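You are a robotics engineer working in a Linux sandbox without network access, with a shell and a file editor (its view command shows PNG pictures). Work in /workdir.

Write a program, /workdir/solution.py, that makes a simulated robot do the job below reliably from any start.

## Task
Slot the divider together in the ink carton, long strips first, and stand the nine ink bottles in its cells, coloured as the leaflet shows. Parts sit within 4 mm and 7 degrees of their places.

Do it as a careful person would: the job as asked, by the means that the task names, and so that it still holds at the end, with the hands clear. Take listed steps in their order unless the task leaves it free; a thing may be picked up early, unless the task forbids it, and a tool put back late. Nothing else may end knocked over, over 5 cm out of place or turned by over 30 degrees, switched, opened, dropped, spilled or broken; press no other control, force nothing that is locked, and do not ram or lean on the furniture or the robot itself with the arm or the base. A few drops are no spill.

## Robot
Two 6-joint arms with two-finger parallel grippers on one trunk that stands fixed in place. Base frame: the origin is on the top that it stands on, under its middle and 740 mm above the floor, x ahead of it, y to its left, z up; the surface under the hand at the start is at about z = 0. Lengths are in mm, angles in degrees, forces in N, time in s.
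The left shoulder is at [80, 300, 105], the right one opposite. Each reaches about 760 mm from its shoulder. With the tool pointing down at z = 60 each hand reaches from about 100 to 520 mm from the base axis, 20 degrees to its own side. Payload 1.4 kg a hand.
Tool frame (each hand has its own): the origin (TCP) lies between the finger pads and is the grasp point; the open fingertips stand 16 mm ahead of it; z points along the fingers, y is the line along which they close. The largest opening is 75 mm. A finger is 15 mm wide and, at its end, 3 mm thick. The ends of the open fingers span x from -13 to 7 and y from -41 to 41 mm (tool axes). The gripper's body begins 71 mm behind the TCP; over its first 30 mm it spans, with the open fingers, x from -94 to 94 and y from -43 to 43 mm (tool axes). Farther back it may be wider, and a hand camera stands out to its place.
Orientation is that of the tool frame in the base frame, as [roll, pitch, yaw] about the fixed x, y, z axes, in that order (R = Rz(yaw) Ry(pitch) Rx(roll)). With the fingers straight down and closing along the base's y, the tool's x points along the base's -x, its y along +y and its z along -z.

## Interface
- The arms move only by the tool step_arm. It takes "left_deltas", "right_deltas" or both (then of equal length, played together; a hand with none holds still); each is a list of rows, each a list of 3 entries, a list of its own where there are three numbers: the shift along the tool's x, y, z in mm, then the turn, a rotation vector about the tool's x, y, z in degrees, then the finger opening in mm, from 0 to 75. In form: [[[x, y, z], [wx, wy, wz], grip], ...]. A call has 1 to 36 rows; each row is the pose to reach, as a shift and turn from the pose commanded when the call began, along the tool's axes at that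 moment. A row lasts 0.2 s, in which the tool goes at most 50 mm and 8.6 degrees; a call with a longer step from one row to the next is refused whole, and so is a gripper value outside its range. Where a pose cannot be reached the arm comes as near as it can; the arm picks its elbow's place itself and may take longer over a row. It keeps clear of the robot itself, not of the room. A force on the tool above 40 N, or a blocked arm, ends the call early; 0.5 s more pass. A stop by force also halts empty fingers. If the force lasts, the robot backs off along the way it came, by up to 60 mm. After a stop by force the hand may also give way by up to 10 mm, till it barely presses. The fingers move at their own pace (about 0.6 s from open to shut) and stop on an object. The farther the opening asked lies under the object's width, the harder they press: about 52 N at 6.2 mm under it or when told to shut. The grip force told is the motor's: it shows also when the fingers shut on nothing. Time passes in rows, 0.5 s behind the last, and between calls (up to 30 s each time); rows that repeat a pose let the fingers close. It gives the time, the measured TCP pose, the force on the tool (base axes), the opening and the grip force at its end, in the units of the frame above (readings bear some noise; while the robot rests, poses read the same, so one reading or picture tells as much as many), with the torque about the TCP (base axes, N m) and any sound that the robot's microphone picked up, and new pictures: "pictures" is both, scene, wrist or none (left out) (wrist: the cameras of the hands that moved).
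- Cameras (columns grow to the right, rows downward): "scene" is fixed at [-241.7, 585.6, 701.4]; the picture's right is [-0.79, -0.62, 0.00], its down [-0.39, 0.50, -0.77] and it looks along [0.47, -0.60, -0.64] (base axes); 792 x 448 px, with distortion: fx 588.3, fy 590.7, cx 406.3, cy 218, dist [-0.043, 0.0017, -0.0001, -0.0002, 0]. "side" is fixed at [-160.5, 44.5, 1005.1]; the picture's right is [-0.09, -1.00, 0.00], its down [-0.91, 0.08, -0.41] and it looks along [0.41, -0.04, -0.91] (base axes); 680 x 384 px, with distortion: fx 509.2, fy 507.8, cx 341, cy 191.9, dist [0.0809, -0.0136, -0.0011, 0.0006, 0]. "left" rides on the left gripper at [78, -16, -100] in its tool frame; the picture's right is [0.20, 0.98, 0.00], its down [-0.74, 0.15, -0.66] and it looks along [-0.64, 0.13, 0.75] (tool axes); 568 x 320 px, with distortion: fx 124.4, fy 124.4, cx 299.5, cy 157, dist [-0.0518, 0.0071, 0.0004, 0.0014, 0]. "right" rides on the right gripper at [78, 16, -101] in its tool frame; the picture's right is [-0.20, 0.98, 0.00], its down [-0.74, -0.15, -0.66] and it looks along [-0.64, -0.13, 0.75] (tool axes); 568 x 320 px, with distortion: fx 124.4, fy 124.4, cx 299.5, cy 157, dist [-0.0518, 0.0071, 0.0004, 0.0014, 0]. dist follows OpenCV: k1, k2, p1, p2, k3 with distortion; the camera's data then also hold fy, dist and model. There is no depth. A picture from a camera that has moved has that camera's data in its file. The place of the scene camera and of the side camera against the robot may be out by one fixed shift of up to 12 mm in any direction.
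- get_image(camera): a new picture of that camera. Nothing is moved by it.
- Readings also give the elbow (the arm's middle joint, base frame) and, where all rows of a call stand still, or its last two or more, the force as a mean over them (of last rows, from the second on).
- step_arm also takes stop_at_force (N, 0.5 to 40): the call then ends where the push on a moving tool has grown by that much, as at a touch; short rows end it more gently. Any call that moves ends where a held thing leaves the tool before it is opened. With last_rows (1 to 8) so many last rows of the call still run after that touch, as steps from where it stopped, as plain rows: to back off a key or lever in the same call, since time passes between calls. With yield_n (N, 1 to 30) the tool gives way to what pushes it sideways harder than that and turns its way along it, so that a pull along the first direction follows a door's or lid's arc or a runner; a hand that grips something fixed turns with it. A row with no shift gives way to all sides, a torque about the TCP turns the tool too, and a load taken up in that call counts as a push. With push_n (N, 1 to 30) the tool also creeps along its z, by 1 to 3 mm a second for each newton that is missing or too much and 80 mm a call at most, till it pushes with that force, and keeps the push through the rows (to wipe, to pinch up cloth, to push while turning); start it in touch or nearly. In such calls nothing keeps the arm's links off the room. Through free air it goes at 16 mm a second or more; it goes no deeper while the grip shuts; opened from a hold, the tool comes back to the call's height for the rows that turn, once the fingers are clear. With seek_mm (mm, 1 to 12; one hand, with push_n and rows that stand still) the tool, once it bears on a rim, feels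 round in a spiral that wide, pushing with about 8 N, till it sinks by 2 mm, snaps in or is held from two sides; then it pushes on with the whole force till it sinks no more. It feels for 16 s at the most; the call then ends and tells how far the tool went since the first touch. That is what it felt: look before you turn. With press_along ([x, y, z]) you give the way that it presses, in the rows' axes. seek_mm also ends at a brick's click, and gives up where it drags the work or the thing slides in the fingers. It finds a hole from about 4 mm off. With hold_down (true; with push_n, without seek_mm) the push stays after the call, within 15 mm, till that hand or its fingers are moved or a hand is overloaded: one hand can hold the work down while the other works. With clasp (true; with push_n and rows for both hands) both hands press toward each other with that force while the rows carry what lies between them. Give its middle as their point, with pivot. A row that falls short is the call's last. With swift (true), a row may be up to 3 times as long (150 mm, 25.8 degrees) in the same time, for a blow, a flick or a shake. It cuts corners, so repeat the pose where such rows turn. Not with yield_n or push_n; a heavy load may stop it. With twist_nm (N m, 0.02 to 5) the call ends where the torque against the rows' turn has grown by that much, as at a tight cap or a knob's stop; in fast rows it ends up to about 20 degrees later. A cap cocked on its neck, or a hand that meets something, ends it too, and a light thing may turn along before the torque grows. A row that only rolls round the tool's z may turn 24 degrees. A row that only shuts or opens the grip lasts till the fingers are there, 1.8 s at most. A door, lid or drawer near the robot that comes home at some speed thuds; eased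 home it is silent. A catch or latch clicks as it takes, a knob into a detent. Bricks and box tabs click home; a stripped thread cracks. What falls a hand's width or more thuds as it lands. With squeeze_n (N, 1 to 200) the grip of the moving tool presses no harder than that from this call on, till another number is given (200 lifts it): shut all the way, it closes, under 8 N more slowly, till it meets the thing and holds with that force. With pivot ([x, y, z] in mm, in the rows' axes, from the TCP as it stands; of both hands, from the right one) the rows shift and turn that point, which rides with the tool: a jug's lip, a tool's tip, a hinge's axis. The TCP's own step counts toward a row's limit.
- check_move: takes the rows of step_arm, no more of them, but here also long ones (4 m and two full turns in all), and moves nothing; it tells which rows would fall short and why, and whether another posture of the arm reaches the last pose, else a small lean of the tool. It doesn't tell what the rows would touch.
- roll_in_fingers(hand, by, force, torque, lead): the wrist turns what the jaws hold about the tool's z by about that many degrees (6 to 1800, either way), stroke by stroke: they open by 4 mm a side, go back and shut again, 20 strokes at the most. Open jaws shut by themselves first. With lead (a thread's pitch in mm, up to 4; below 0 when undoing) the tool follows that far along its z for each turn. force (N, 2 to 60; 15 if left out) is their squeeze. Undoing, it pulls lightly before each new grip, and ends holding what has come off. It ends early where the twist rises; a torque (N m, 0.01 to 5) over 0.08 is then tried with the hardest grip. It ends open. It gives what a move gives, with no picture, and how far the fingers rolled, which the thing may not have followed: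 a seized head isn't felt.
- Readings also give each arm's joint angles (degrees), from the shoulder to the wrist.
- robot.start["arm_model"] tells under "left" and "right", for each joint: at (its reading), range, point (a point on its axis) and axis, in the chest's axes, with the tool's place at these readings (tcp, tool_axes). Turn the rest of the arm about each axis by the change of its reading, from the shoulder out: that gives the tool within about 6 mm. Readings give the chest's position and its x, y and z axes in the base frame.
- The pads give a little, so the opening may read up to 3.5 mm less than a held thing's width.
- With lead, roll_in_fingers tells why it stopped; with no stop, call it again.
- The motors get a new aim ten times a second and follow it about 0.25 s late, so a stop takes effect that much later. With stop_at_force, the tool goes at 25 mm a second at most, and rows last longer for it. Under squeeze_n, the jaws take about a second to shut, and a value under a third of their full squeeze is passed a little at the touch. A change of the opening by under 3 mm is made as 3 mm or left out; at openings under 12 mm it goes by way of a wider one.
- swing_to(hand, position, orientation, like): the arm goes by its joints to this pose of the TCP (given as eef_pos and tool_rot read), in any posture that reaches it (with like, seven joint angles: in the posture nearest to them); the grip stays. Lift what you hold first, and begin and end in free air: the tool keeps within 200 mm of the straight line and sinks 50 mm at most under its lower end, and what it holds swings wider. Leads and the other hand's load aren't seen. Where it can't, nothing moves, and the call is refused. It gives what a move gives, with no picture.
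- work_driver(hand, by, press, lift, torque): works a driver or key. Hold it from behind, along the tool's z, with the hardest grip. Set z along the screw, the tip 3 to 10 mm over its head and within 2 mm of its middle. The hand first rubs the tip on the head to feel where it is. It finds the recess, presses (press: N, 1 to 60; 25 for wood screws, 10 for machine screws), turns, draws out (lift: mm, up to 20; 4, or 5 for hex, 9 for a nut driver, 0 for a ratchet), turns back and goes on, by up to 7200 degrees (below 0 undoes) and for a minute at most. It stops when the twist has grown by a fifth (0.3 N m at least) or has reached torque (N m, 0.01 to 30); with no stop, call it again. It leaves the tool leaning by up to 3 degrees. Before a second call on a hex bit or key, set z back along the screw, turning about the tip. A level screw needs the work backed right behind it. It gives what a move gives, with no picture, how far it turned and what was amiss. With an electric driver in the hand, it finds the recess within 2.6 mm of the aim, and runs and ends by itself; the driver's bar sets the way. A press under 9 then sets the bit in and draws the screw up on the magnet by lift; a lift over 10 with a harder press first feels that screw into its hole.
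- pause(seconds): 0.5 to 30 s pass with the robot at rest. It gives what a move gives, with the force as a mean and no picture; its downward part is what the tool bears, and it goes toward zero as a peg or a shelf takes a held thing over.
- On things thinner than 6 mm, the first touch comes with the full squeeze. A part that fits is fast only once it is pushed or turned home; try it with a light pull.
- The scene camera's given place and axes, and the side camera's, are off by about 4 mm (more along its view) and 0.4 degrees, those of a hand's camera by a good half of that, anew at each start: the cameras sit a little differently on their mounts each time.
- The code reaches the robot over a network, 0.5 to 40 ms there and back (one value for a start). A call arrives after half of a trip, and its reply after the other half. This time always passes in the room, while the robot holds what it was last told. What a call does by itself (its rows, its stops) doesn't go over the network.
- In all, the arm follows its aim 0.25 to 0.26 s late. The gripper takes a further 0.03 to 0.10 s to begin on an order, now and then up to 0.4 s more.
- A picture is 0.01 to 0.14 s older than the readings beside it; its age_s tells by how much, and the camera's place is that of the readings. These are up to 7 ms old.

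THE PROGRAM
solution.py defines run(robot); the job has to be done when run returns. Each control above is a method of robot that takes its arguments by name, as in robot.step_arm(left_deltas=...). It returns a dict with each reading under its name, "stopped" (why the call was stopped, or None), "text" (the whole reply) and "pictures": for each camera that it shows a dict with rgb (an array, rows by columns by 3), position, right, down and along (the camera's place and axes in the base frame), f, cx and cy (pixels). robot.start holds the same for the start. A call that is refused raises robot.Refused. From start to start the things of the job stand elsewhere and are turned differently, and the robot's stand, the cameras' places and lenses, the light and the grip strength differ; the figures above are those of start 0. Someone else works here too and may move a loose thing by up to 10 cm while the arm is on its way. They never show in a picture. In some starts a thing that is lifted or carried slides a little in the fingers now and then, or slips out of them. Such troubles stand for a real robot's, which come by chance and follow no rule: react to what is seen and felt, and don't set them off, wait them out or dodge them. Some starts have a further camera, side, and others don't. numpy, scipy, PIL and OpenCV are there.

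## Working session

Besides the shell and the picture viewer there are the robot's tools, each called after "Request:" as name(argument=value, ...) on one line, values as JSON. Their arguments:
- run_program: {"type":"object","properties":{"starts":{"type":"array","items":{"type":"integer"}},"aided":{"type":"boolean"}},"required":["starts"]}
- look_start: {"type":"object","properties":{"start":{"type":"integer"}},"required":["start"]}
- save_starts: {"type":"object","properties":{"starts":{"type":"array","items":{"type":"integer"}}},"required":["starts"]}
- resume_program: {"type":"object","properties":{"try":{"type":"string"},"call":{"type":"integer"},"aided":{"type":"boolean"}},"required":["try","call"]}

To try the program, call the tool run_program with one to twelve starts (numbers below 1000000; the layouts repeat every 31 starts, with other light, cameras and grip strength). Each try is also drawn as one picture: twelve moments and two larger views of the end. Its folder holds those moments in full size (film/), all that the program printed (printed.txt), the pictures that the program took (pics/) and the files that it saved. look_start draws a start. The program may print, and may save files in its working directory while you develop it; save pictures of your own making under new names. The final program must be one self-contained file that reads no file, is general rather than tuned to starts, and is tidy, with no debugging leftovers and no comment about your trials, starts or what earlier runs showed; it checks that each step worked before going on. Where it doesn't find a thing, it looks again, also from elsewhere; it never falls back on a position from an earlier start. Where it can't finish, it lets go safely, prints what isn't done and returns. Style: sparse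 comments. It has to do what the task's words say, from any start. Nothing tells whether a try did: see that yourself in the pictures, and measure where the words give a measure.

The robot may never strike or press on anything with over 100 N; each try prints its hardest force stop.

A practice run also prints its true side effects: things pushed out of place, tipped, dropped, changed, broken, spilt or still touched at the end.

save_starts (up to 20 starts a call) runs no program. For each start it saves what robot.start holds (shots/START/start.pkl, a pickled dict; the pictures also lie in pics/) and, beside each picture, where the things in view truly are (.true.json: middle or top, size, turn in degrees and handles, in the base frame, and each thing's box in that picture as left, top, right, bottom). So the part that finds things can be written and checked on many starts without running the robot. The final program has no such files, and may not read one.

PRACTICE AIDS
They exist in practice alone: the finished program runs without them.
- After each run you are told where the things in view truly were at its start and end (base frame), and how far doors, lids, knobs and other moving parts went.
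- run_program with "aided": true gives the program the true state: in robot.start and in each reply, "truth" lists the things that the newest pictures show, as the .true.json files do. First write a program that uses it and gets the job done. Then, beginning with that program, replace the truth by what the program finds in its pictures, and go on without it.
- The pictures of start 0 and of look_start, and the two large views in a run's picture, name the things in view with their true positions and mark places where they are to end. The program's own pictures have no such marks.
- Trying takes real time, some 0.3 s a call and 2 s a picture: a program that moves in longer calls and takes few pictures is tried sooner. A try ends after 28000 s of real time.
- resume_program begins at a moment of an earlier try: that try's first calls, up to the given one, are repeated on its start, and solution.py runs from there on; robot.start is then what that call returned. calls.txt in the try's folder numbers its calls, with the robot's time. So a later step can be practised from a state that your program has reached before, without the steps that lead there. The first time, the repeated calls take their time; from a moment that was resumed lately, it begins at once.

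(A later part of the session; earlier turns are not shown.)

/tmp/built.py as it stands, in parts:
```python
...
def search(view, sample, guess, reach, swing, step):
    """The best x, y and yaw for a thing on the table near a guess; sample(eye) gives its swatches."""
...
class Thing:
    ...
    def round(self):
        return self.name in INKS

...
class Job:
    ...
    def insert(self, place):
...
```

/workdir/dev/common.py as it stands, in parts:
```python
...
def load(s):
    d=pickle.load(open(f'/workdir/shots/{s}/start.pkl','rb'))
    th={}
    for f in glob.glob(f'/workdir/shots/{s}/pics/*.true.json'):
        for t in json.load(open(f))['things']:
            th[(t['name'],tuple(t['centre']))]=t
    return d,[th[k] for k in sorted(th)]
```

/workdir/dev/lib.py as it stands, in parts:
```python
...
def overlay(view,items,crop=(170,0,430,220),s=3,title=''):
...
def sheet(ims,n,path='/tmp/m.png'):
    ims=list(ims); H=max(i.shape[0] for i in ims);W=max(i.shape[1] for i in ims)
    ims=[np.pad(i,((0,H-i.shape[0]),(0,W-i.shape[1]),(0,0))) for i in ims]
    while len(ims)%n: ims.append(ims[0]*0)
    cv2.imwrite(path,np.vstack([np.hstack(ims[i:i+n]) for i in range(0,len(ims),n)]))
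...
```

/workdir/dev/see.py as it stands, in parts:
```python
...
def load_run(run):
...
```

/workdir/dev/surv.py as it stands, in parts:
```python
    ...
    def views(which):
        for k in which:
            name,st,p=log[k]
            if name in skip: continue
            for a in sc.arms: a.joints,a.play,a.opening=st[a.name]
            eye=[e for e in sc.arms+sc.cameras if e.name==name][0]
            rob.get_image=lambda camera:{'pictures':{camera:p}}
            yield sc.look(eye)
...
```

```bash
cd /workdir/runs; awk '/PLAN/{n++} n==3||n==4' 019_start14/trace.txt | grep -v "go#" | cut -c1-200 | awk '/PLAN/{n++} n==2 || /CHECK/ || /l\(/'
```

```text
 215   pic 40 carton out 0.7 sup 0.99 n 189 surp 1 at 252.2 -83.9 -80.3 | rel l(-0.7 -24.3 25.0)0 s(-27.6 -0.7 25.0)0 l(-1.7 22.7 25.0)0
 215 CHECK 6.8 7.2 9.4
 216 PLAN short call 110 right cost 3.9 tilt 20 x -50 pick 180 place 90 way [-0. -1. -0.] angle 6 Thing [289.7 147.6  -1.5]
 223   pic 41 stand out 2.0 sup 0.89 n 122 surp 1 at 289.6 147.9 -87.8 | rel 1.9 66.7 116.5 -5.9 4.2 -179.4
 225   pic 42 stand out 1.7 sup 0.86 n 121 surp 5 at 290.7 149.4 -87.7 | rel 3.2 67.7 52.1 -1.5 0.2 179.0
 225     steer 0.6 0.1 -1.9 -1.7 0.1 0.1 -0.6
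 227   pic 43 stand out 0.3 sup 0.85 n 111 surp 1 at 290.8 149.6 -87.8 | rel 0.4 66.0 33.6 -0.1 0.1 -180.0
 227     steer 0.5 -0.4 -0.0 0.6 -0.0 -0.1 0.0
 229     grip (0.0,) 3.5
 229   pic 44 held 1.00 0.0 0.0 -0.0 -0.0 0.0 0.0 w 3.5 
 236   pic 45 held 0.91 -6.2 -0.0 -13.5 0.0 12.8 -0.0 w 3.5 SLID
 237   pic 45 carton out 5.1 sup 0.98 n 182 surp 6 at 254.6 -85.1 -80.1 | rel 25.9 -9.0 101.3 -10.1 10.4 89.7 | true-est -0.2 5.0 13.7 tilt 1
 241   pic 46 held 0.86 -0.7 -0.0 -1.2 -0.0 -9.4 0.0 w 3.5 SLID
 241   pic 46 carton out 1.8 sup 0.95 n 157 surp 3 at 253.3 -85.2 -80.1 | rel 27.9 1.1 80.1 12.2 -12.3 89.0 | true-est -1.0 0.8 13.9 tilt 17
 242     steer 0.8 0.0 1.0 1.6 0.6 -0.1 -0.2
 244     steer 0.8 -0.1 -1.7 0.8 0.0 -0.4 0.0
 245   pic 47 held 0.83 0.0 -0.0 -0.0 -0.0 0.0 0.0 w 3.5 
 245   pic 47 carton out 0.9 sup 0.96 n 169 surp 2 at 253.8 -85.5 -80.2 | rel 27.6 -0.2 74.0 5.5 -5.4 90.1 | true-est -0.8 2.1 14.0 tilt 8
 245     depths 5.0 -11.3
 245     steer 0.9 -0.4 -1.1 1.2 0.1 -0.6 0.2
 248   pic 48 held 0.84 0.0 -0.0 -0.0 -0.0 -0.0 0.0 w 3.5 
 248   pic 48 carton out 1.5 sup 0.91 n 154 surp 3 at 254.5 -86.6 -80.4 | rel 25.0 -6.5 58.7 3.7 -3.9 90.1 | true-est -0.0 3.7 12.3 tilt 6
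 248     depths 17.9 6.6
 251   pic 49 held 0.86 5.8 -0.0 12.5 0.0 -1.1 0.0 w 3.5 SLID
 252   pic 49 carton out 0.0 sup 1.00 n 172 surp 70 at 254.5 -86.6 -80.4 | rel 24.7 7.6 66.8 2.0 -1.5 90.0 | true-est 1.0 -1.4 1.2 tilt 3
 258     steer 3.3 6.6 2.3 4.4 0.0 -1.3 -0.4
 261   pic 50 held 0.97 3.1 -0.0 1.1 -0.0 -4.9 0.0 w 3.5 SLID
 262   pic 50 carton out 5.9 sup 0.96 n 155 surp 25 at 259.2 -82.7 -80.4 | rel 24.5 7.3 43.4 7.3 -5.2 90.3 | true-est 0.9 -2.0 10.6 tilt 16
 262     depths 36.8 18.0
 265   pic 51 held 0.94 -0.5 0.0 0.3 -0.0 -0.8 0.0 w 3.5 
 265   pic 51 carton out 3.6 sup 0.97 n 163 surp 12 at 261.8 -81.3 -80.3 | rel 24.8 5.6 39.6 3.1 -2.5 90.1 | true-est 0.6 -0.3 14.4 tilt 16
 265     depths 35.6 27.2
 268   pic 52 held 0.93 0.0 -0.0 -0.4 0.0 -0.0 0.0 w 3.5 
 268   pic 52 carton out 0.5 sup 0.99 n 164 surp 0 at 262.0 -80.9 -80.3 | rel 24.4 5.6 38.2 2.9 -1.5 90.4 | true-est 0.2 0.9 15.8 tilt 16
 268     depths 36.0 29.4
 268 NOTE the short strip does not go down
 276   pic 53 held 0.88 0.0 -0.0 -0.0 -0.0 -0.0 -0.0 w 3.5 
 276   pic 53 carton out 3.5 sup 1.00 n 183 surp 4 at 263.3 -81.2 -80.4 | rel 27.8 -0.9 115.0 -0.3 -0.4 90.3 | true-est 0.8 1.5 16.0 tilt 13
 279   pic 54 held 0.91 -0.2 0.0 0.4 -0.0 0.0 -0.0 w 3.5 
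 280   pic 54 carton out 1.7 sup 0.99 n 180 surp 3 at 261.0 -79.4 -80.5 | rel 25.7 1.0 86.4 -4.4 4.8 90.0 | true-est 0.3 2.1 15.6 tilt 7
 280     steer 0.8 -1.1 0.2 -0.3 -0.3 0.5 0.2
 282     steer 0.5 0.4 -0.3 -0.6 -0.2 0.0 -0.2
 282   pic 55 held 0.90 0.0 -0.0 -0.0 0.0 0.0 -0.0 w 3.5 
 282   pic 55 carton out 0.5 sup 0.98 n 178 surp 1 at 260.9 -79.1 -80.5 | rel 27.1 0.2 72.5 -5.1 4.8 89.7 | true-est -0.0 2.7 15.5 tilt 7
 282     depths 5.8 -9.1
 282     steer 0.4 0.6 -0.6 -0.3 -0.2 -0.0 -0.2
 285   pic 56 held 0.93 1.3 -0.0 0.2 0.0 -1.1 0.0 w 3.5 
 285   pic 56 carton out 0.4 sup 1.00 n 180 surp 0 at 260.8 -78.9 -80.4 | rel 28.4 6.9 56.7 -2.8 2.3 89.5 | true-est 0.6 0.7 15.3 tilt 9
 285     depths 18.1 10.4
 288   pic 57 held 0.95 0.1 0.0 0.7 0.0 -0.4 0.0 w 3.5 
 288   pic 57 carton out 0.2 sup 0.98 n 166 surp 0 at 260.8 -78.8 -80.3 | rel 27.4 -0.1 49.6 0.4 -0.5 89.7 | true-est 0.0 -0.1 14.4 tilt 12
 288     steer 0.9 -0.1 -0.9 -0.4 -0.1 -0.6 -0.3
 290   pic 58 held 0.92 -0.2 -0.0 -0.0 -0.0 0.0 0.0 w 3.5 
 291   pic 58 carton out 0.9 sup 0.98 n 159 surp 4 at 261.0 -78.1 -80.6 | rel 27.8 -1.1 40.8 0.7 -0.5 90.5 | true-est 0.5 0.2 15.2 tilt 12
 291     depths 29.3 31.1
 294   pic 59 held 0.94 0.0 -0.0 -0.0 -0.0 0.0 -0.0 w 3.5 
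 294   pic 59 carton out 0.5 sup 0.98 n 159 surp 1 at 261.4 -77.6 -80.5 | rel 27.9 -0.8 40.3 1.0 -0.3 90.2 | true-est 0.5 0.9 15.7 tilt 13
 294     depths 29.7 31.6
 297   pic 60 held 0.92 0.0 -0.0 -0.0 -0.0 -0.0 0.0 w 3.5 
 297   pic 60 carton out 0.9 sup 0.98 n 160 surp 1 at 261.9 -77.0 -80.5 | rel 27.9 -0.7 39.8 1.1 -0.3 90.1 | true-est 0.6 0.7 15.2 tilt 13
 297     depths 30.1 32.3
 297 NOTE the short strip does not go down
 303   pic 61 held 0.92 -1.0 0.0 -0.4 -0.0 -0.0 -0.0 w 3.5 
 303   pic 61 carton out 3.5 sup 1.00 n 180 surp 6 at 263.7 -77.5 -80.2 | rel 24.3 -2.7 112.2 -0.3 -0.2 89.6 | true-est 0.1 2.0 18.8 tilt 16
 307   pic 62 held 0.90 0.0 -0.0 -0.0 -0.0 0.0 -0.0 w 3.5 
 307   pic 62 carton out 1.0 sup 1.00 n 171 surp 1 at 262.9 -76.7 -80.3 | rel 31.0 -0.3 84.1 4.7 -5.0 89.5 | true-est -0.4 0.4 18.9 tilt 22
 308     steer 0.5 0.7 -0.4 -0.6 -0.1 -0.2 0.0
 309     steer 0.9 -0.1 1.7 -0.4 0.2 0.3 0.2
 309   pic 63 held 0.91 0.0 -0.0 -0.0 -0.0 0.0 0.0 w 3.5 
 309   pic 63 carton out 0.3 sup 0.98 n 166 surp 0 at 262.7 -76.8 -80.2 | rel 24.8 0.5 72.3 4.9 -4.6 90.0 | true-est -0.2 -0.2 18.7 tilt 22
 309     depths 5.7 -8.6
 310     steer 0.6 1.2 0.1 -0.5 -0.2 -0.1 -0.0
 313   pic 64 held 0.87 0.0 -0.0 -0.0 -0.0 0.0 -0.0 w 3.5 
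 313   pic 64 carton out 1.0 sup 0.99 n 158 surp 2 at 263.2 -77.5 -80.5 | rel 26.3 -6.5 57.7 3.3 -3.7 90.7 | true-est -1.0 0.6 18.3 tilt 20
 313     depths 18.5 8.1
 315   pic 65 held 0.95 1.7 -0.0 -8.5 0.0 10.1 -0.0 w 3.5 SLID
 315   pic 65 carton out 0.6 sup 0.99 n 168 surp 0 at 263.0 -77.0 -80.5 | rel 27.4 1.7 39.3 -8.1 7.9 90.1 | true-est -0.5 0.2 27.7 tilt 16
 318     steer 0.6 1.0 -0.3 -1.5 0.2 0.4 0.3
 320   pic 66 held 0.98 -0.1 0.0 0.4 0.0 -0.4 -0.0 w 3.5 
 320   pic 66 carton out 2.8 sup 0.97 n 136 surp 6 at 260.9 -78.1 -80.8 | rel 26.3 6.3 32.5 0.6 -1.7 90.5 | true-est -0.6 -4.7 26.5 tilt 27
 320     depths 40.2 36.8
 322   pic 67 held 0.99 0.0 -0.0 -0.0 -0.0 -0.0 0.0 w 3.5 
 323   pic 67 carton out 0.6 sup 0.92 n 130 surp 1 at 260.7 -78.0 -80.9 | rel 25.9 7.1 32.4 1.3 -1.6 90.1 | true-est -0.0 -4.6 26.6 tilt 28
 323     depths 40.7 36.4
 325   pic 68 held 0.99 -0.2 -0.0 -0.0 0.0 0.0 -0.0 w 3.5 
 325   pic 68 carton out 0.3 sup 0.97 n 134 surp 1 at 261.0 -77.6 -80.9 | rel 25.6 7.1 32.6 1.7 -1.5 89.8 | true-est 0.2 -4.6 26.4 tilt 28
 325     depths 40.7 36.0
 325 NOTE the short strip does not go down
 332   pic 69 held 0.98 -0.7 0.0 -0.3 0.0 0.8 0.0 w 3.5 
 332   pic 69 carton out 3.1 sup 1.00 n 179 surp 2 at 261.4 -77.0 -81.3 | rel 28.2 -5.5 112.4 -1.7 0.8 90.9 | true-est -0.1 -2.5 27.6 tilt 25
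 336   pic 70 held 0.97 -3.6 -0.0 -2.4 -0.0 -2.3 0.0 w 3.5 SLID
 336   pic 70 carton out 0.6 sup 0.99 n 176 surp 0 at 261.4 -74.9 -81.3 | rel 28.6 -4.2 81.8 -3.6 2.7 90.4 | true-est -0.5 2.3 29.2 tilt 20
 338     steer 0.8 1.0 0.1 1.0 0.1 0.1 0.0
 339     steer 0.8 1.0 -1.7 0.4 -0.3 -0.2 -0.4
 339   pic 71 held 0.91 4.6 0.0 4.6 0.0 0.4 0.0 w 3.5 SLID
 340   pic 71 carton out 0.6 sup 0.98 n 178 surp 0 at 260.9 -74.7 -81.2 | rel 28.6 6.1 77.2 -5.4 4.9 89.4 | true-est -0.2 -1.0 24.8 tilt 18
 340     depths 1.4 -14.0
 340 NOTE first edge caught
 341   pic 72 held 0.97 0.4 -0.0 -2.8 0.0 1.9 -0.0 w 3.5 SLID
 341   pic 72 carton out 0.2 sup 0.98 n 174 surp 0 at 261.1 -74.5 -81.2 | rel 25.4 -1.6 81.3 -6.1 6.7 89.5 | true-est 0.4 -1.9 27.7 tilt 18
 342     steer 0.5 -0.4 -0.1 1.3 -0.2 0.2 -0.3
 343     steer 0.6 -1.1 1.1 0.3 0.3 0.1 0.3
 344   pic 73 held 0.97 -4.1 -0.0 -9.7 0.0 8.6 -0.0 w 3.5 SLID
 344   pic 73 carton out 0.8 sup 1.00 n 171 surp 1 at 261.5 -74.9 -81.4 | rel 24.8 -7.9 64.1 -11.6 12.1 89.9 | true-est -0.2 3.5 36.9 tilt 20
 344     depths 23.7 -11.4
 346     steer 0.7 1.3 0.1 0.3 -0.0 -0.2 0.3
 348   pic 74 held 0.95 0.0 -0.0 -0.0 -0.0 0.0 0.0 w 3.5 
 349   pic 74 carton out 3.1 sup 1.00 n 176 surp 6 at 260.0 -74.0 -81.3 | rel 27.6 8.3 58.3 -3.2 3.6 89.7 | true-est 0.6 -4.1 36.7 tilt 31
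 349     depths 17.7 7.5
 351   pic 75 held 0.95 -2.9 0.0 -0.2 -0.0 -4.1 0.0 w 3.5 SLID
 351   pic 75 carton out 1.3 sup 0.98 n 145 surp 2 at 260.6 -74.7 -81.5 | rel 23.6 -1.8 51.8 3.9 -3.2 90.0 | true-est -0.3 -4.4 36.2 tilt 35
 352     steer 0.6 -0.2 0.3 -1.4 -0.1 -0.0 0.1
 355   pic 76 held 0.00 0.0 -0.0 -0.0 -0.0 0.0 -0.0 w 3.5 SLID
 355   pic 76 carton out 0.9 sup 0.86 n 133 surp 1 at 260.7 -75.4 -81.5 | rel 25.3 0.9 22.9 -0.1 -0.1 90.0 | true-est -25.1 -19.2 2.1 tilt 0
 355     depths 48.2 48.1
 357     grip (20.0,) 20.5
 360   pic 77 carton out 1.1 sup 0.97 n 181 surp 1 at 261.3 -75.8 -81.5 | rel l(0.1 -18.2 25.0)0 s(-27.1 1.3 25.0)0 l(-1.2 24.5 25.0)0 s(25.6 2.0 47.0)21
 360 CHECK 4.6 5.1 9.2 4.3
```

```bash
cd /workdir/dev; python3 see.py 019_start14 3 3 220,0,380,230 44r 45r 46r 44h 45h 46h
```

```text
(no output)
```

View /tmp/m.png

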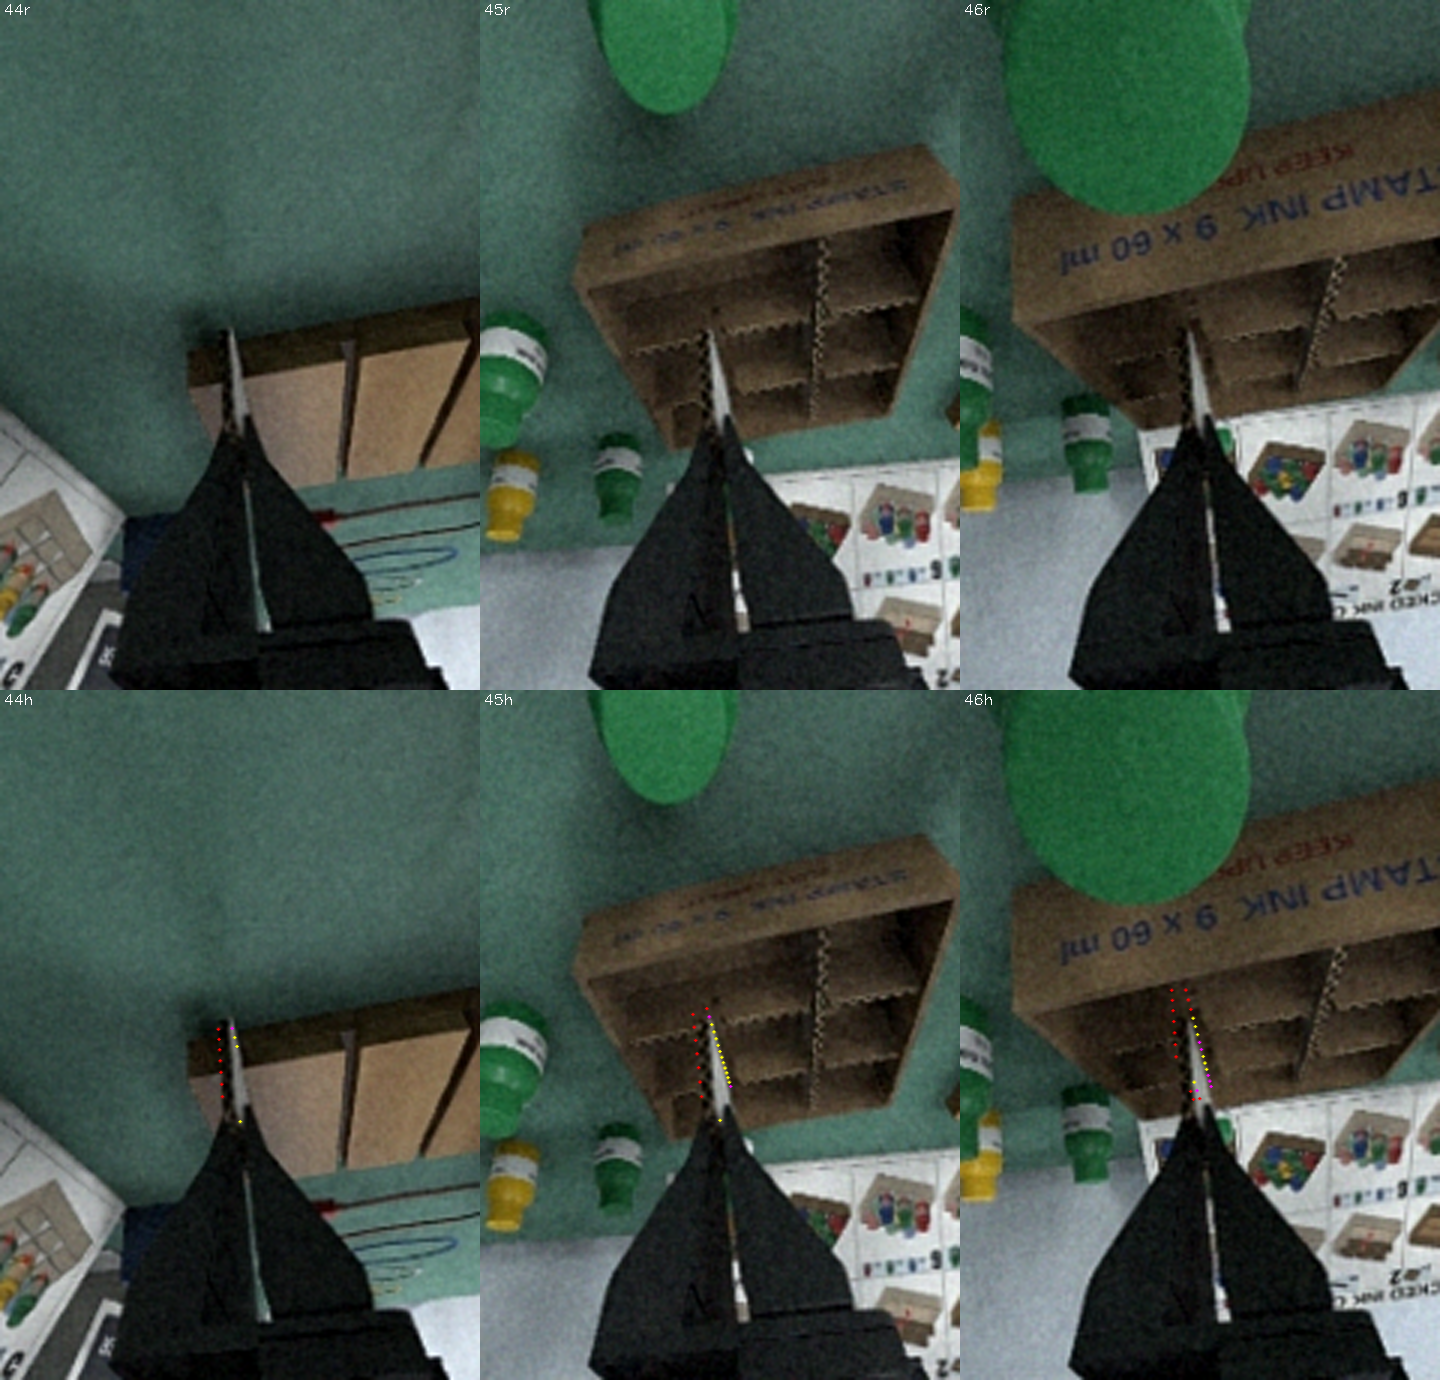

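```bash
cd /workdir/runs; cat > /tmp/t3.py <<'E'
import re,glob,pickle,sys
sys.path.insert(0,'/workdir/dev')
import numpy as np
for d in sorted(glob.glob('/workdir/runs/019*')):
    V,_=pickle.load(open(d+'/views.pkl','rb')); T={v[0]:(v[1],v[-1]) for v in V}
    rows={'stand':[],'lie':[],'raised':[],'false':[]}
    for l in open(d+'/trace.txt'):
        m=re.search(r'identify pic (\d+) (\w+) (\S+) (\S+) (\S+) (\S+)',l)
        if not m: continue
        n,ink=int(m[1]),m[2]; x,y,a,b=map(float,m.groups()[2:])
        ts=[t for t in T[n][1] or [] if t['name'].startswith(ink+' ink') and np.hypot(t['centre'][0]-x,t['centre'][1]-y)<60]
        t=min(ts,key=lambda t:np.hypot(t['centre'][0]-x,t['centre'][1]-y),default=None)
        k='false' if t is None else 'lie' if t['centre'][2]<25 else 'stand' if t['centre'][2]<42 else 'raised'
        rows[k].append((a,b,T[n][0][0],n))
    print(d[-8:],'standing: n',len(rows['stand']),'lying-standing max',sorted(round(b-a,2) for a,b,*_ in rows['stand'])[-4:],'| false',sorted([(b,c,n) for a,b,c,n in rows['false']])[-4:])
    print('   lie',[(a,b,c) for a,b,c,n in rows['lie']][:14])
E
python3 /tmp/t3.py; grep -n "SURVEY" 019_start{2,4,6,14}/trace.txt | cut -c1-40 | head -0; for s in 2 4 6 14; do grep -E "identify|SURVEY|DROP|STOPPED" 019_start$s/trace.txt | awk '/STOPPED/{f=1} f&&/identify/{if(!(($4) in s)){s[$4]=1; printf "%s ",$4}} /SURVEY/{if(f){printf "| ";c++}} c>2{exit}'; echo; done
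```

```text
_start12 standing: n 23 lying-standing max [0.11, 0.12, 0.12, 0.18] | false [(0.73, 'l', 79), (0.73, 'l', 80), (0.73, 'l', 80), (0.75, 'l', 79)]
   lie [(0.62, 0.91, 's'), (0.7, 0.72, 's'), (0.6, 0.91, 'r'), (0.6, 0.78, 'r'), (0.57, 0.66, 'l'), (0.56, 0.62, 'l'), (0.59, 0.91, 'r'), (0.59, 0.9, 'r')]
_start14 standing: n 131 lying-standing max [0.07, 0.08, 0.08, 0.09] | false [(0.73, 'r', 115), (0.74, 'r', 94), (0.75, 'r', 111), (0.76, 'r', 94)]
   lie [(0.69, 0.91, 's'), (0.6, 0.81, 's'), (0.63, 0.92, 'l'), (0.63, 0.88, 'l'), (0.65, 0.88, 'l'), (0.53, 0.74, 'r'), (0.52, 0.69, 'r'), (0.86, 0.92, 'l'), (0.85, 0.8, 'l'), (0.6, 0.9, 'l'), (0.59, 0.89, 'l'), (0.66, 0.86, 'r'), (0.65, 0.84, 'r'), (0.49, 0.62, 'r')]
9_start2 standing: n 152 lying-standing max [0.14, 0.15, 0.18, 0.19] | false [(0.73, 'l', 172), (0.74, 'l', 65), (0.75, 'l', 168), (0.75, 'l', 183)]
   lie [(0.63, 0.84, 's'), (0.62, 0.71, 's'), (0.6, 0.87, 'r'), (0.58, 0.73, 'r'), (0.58, 0.64, 'l'), (0.57, 0.68, 'l'), (0.55, 0.69, 'l'), (0.55, 0.62, 'l'), (0.6, 0.88, 'r'), (0.6, 0.83, 'r')]
9_start4 standing: n 533 lying-standing max [0.14, 0.15, 0.15, 0.15] | false [(0.73, 'l', 183), (0.74, 'l', 127), (0.74, 'l', 167), (0.75, 'l', 103)]
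   lie []
9_start6 standing: n 430 lying-standing max [0.11, 0.11, 0.12, 0.12] | false [(0.75, 'r', 189), (0.76, 'l', 133), (0.76, 'l', 161), (0.76, 'r', 115)]
   lie []
9_start8 standing: n 29 lying-standing max [0.18, 0.18, 0.19, 0.19] | false [(0.72, 's', 112), (0.72, 's', 133), (0.72, 's', 133), (0.74, 'l', 116)]
   lie [(0.68, 0.9, 's'), (0.67, 0.73, 's'), (0.65, 0.89, 'r'), (0.63, 0.91, 'r')]
62 63 64 65 66 67 68 69 70 71 72 73 74 | 75 79 85 89 90 91 92 93 94 95 96 97 98 99 100 101 | 102 106 111 117 121 127 131 137 141 148 151 157 165 166 167 168 169 170 171 172 173 174 175 176 177 | 
62 63 64 65 66 67 68 | 69 73 79 83 84 85 86 87 88 89 | 90 91 92 93 94 95 96 97 | 
67 68 69 70 71 72 73 74 75 76 77 78 | 80 84 86 89 91 93 95 96 97 98 99 100 101 102 103 104 105 106 | 108 110 111 112 113 114 115 116 117 118 119 120 121 | 
92 93 94 95 96 97 98 99 100 101 102 103 104 | 105 109 110 111 112 113 114 115 116 117 118 119 120 121 | 
```

```bash
cd /workdir/dev; cat > /tmp/t4.py <<'E'
import sys; sys.path.insert(0,'/workdir/dev')
from lib import *
from see import load_run
ims=[]
for run,ns in [('019_start2',[62,79]),('019_start4',[83,87]),('019_start6',[67,84]),('019_start14',[92,96])]:
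    views,_=load_run(run)
    for n in ns:
        v=views[n]; t=[t for t in v.truth if t['name']=='ink carton']
        if not t: print(run,n,'no carton'); continue
        b=t[0]['box']; cx,cy=(b[0]+b[2])//2,(b[1]+b[3])//2; x0,y0=max(cx-80,0),max(cy-70,0)
        ims.append(overlay(v,[],(x0,y0,x0+160,y0+140),2,run[-7:]+' %d %s'%(n,v.name)))
sheet(ims,4)
E
python3 /tmp/t4.py
```

```text
Traceback (most recent call last):
  File "/tmp/t4.py", line 10, in <module>
    b=t[0]['box']; cx,cy=(b[0]+b[2])//2,(b[1]+b[3])//2; x0,y0=max(cx-80,0),max(cy-70,0)
      ~~~~^^^^^^^
KeyError: 'box'
```

View /tmp/m.png

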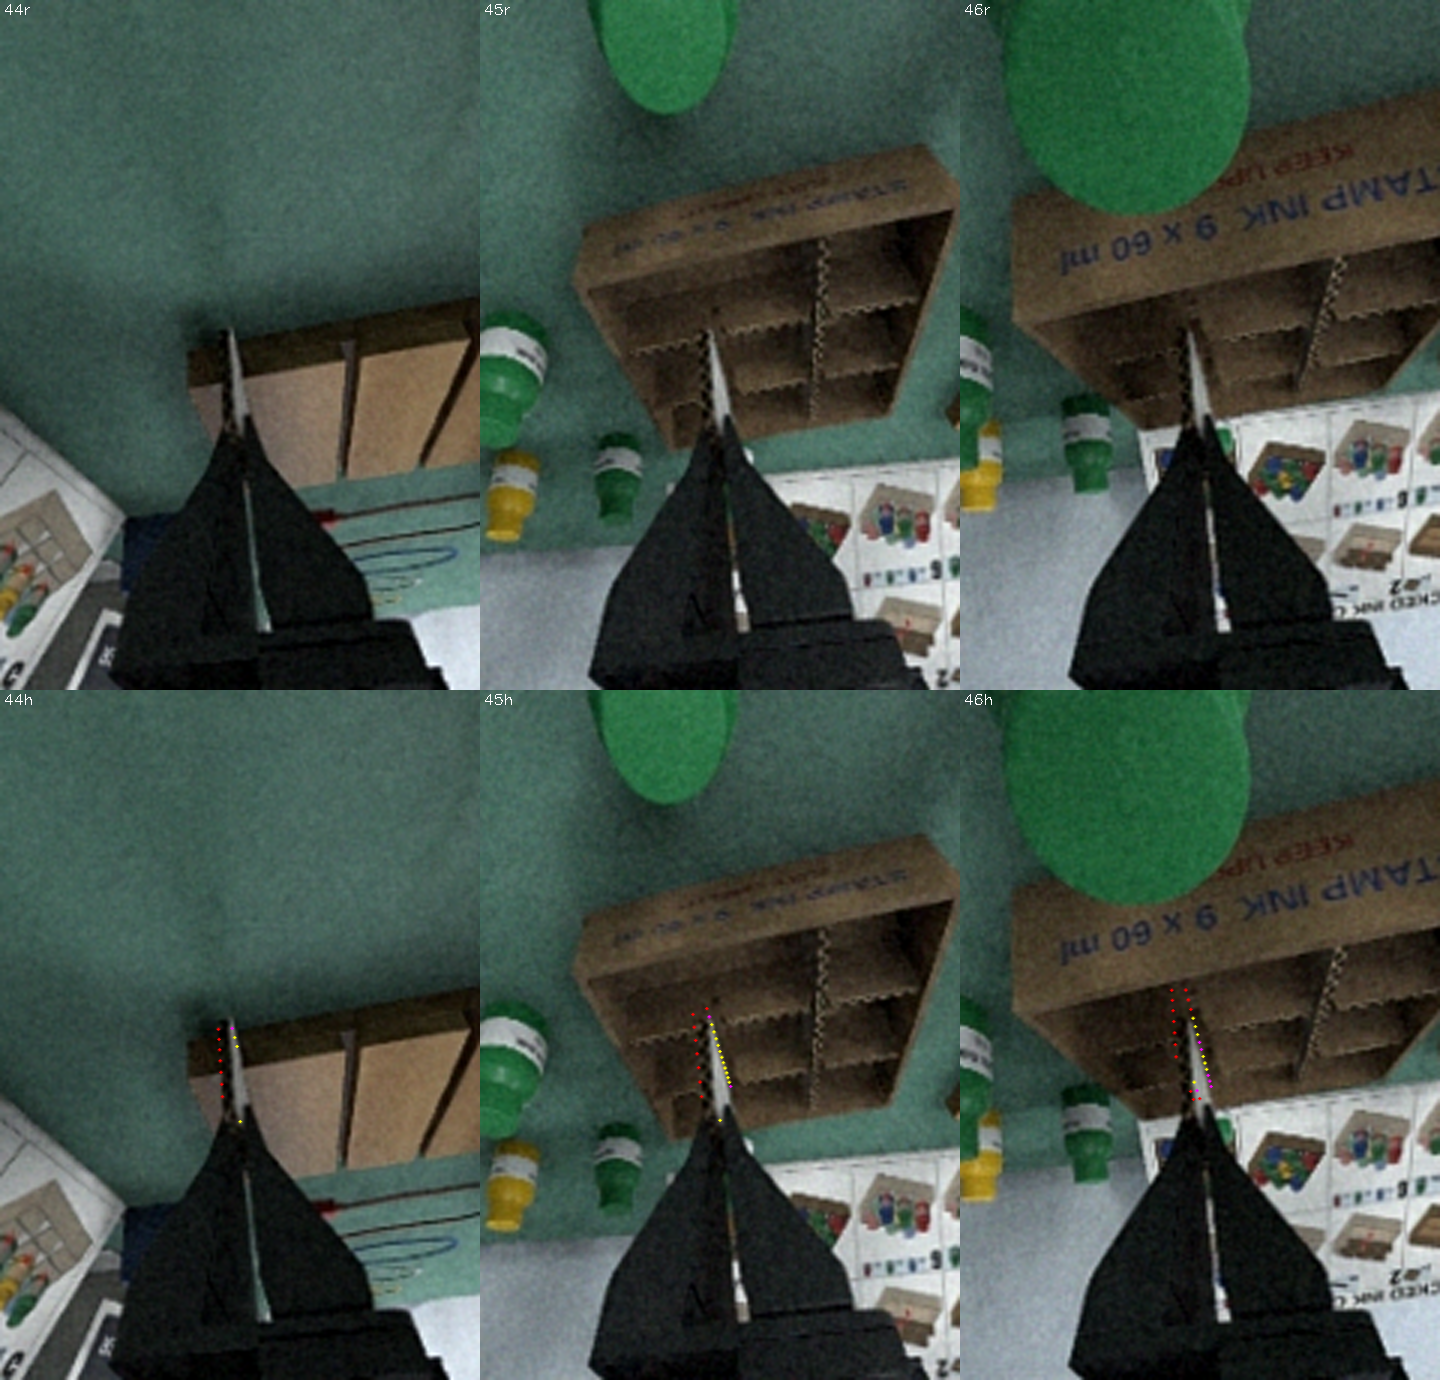

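```bash
cd /workdir/dev; sed -i "s/b=t\[0\]\['box'\]; cx,cy=(b\[0\]+b\[2\])\/\/2,(b\[1\]+b\[3\])\/\/2;/cx,cy=v.project(apply(inverse(v.frame),t[0]['centre'])).astype(int);/" /tmp/t4.py; python3 /tmp/t4.py && echo ok
```

```text
ok
```

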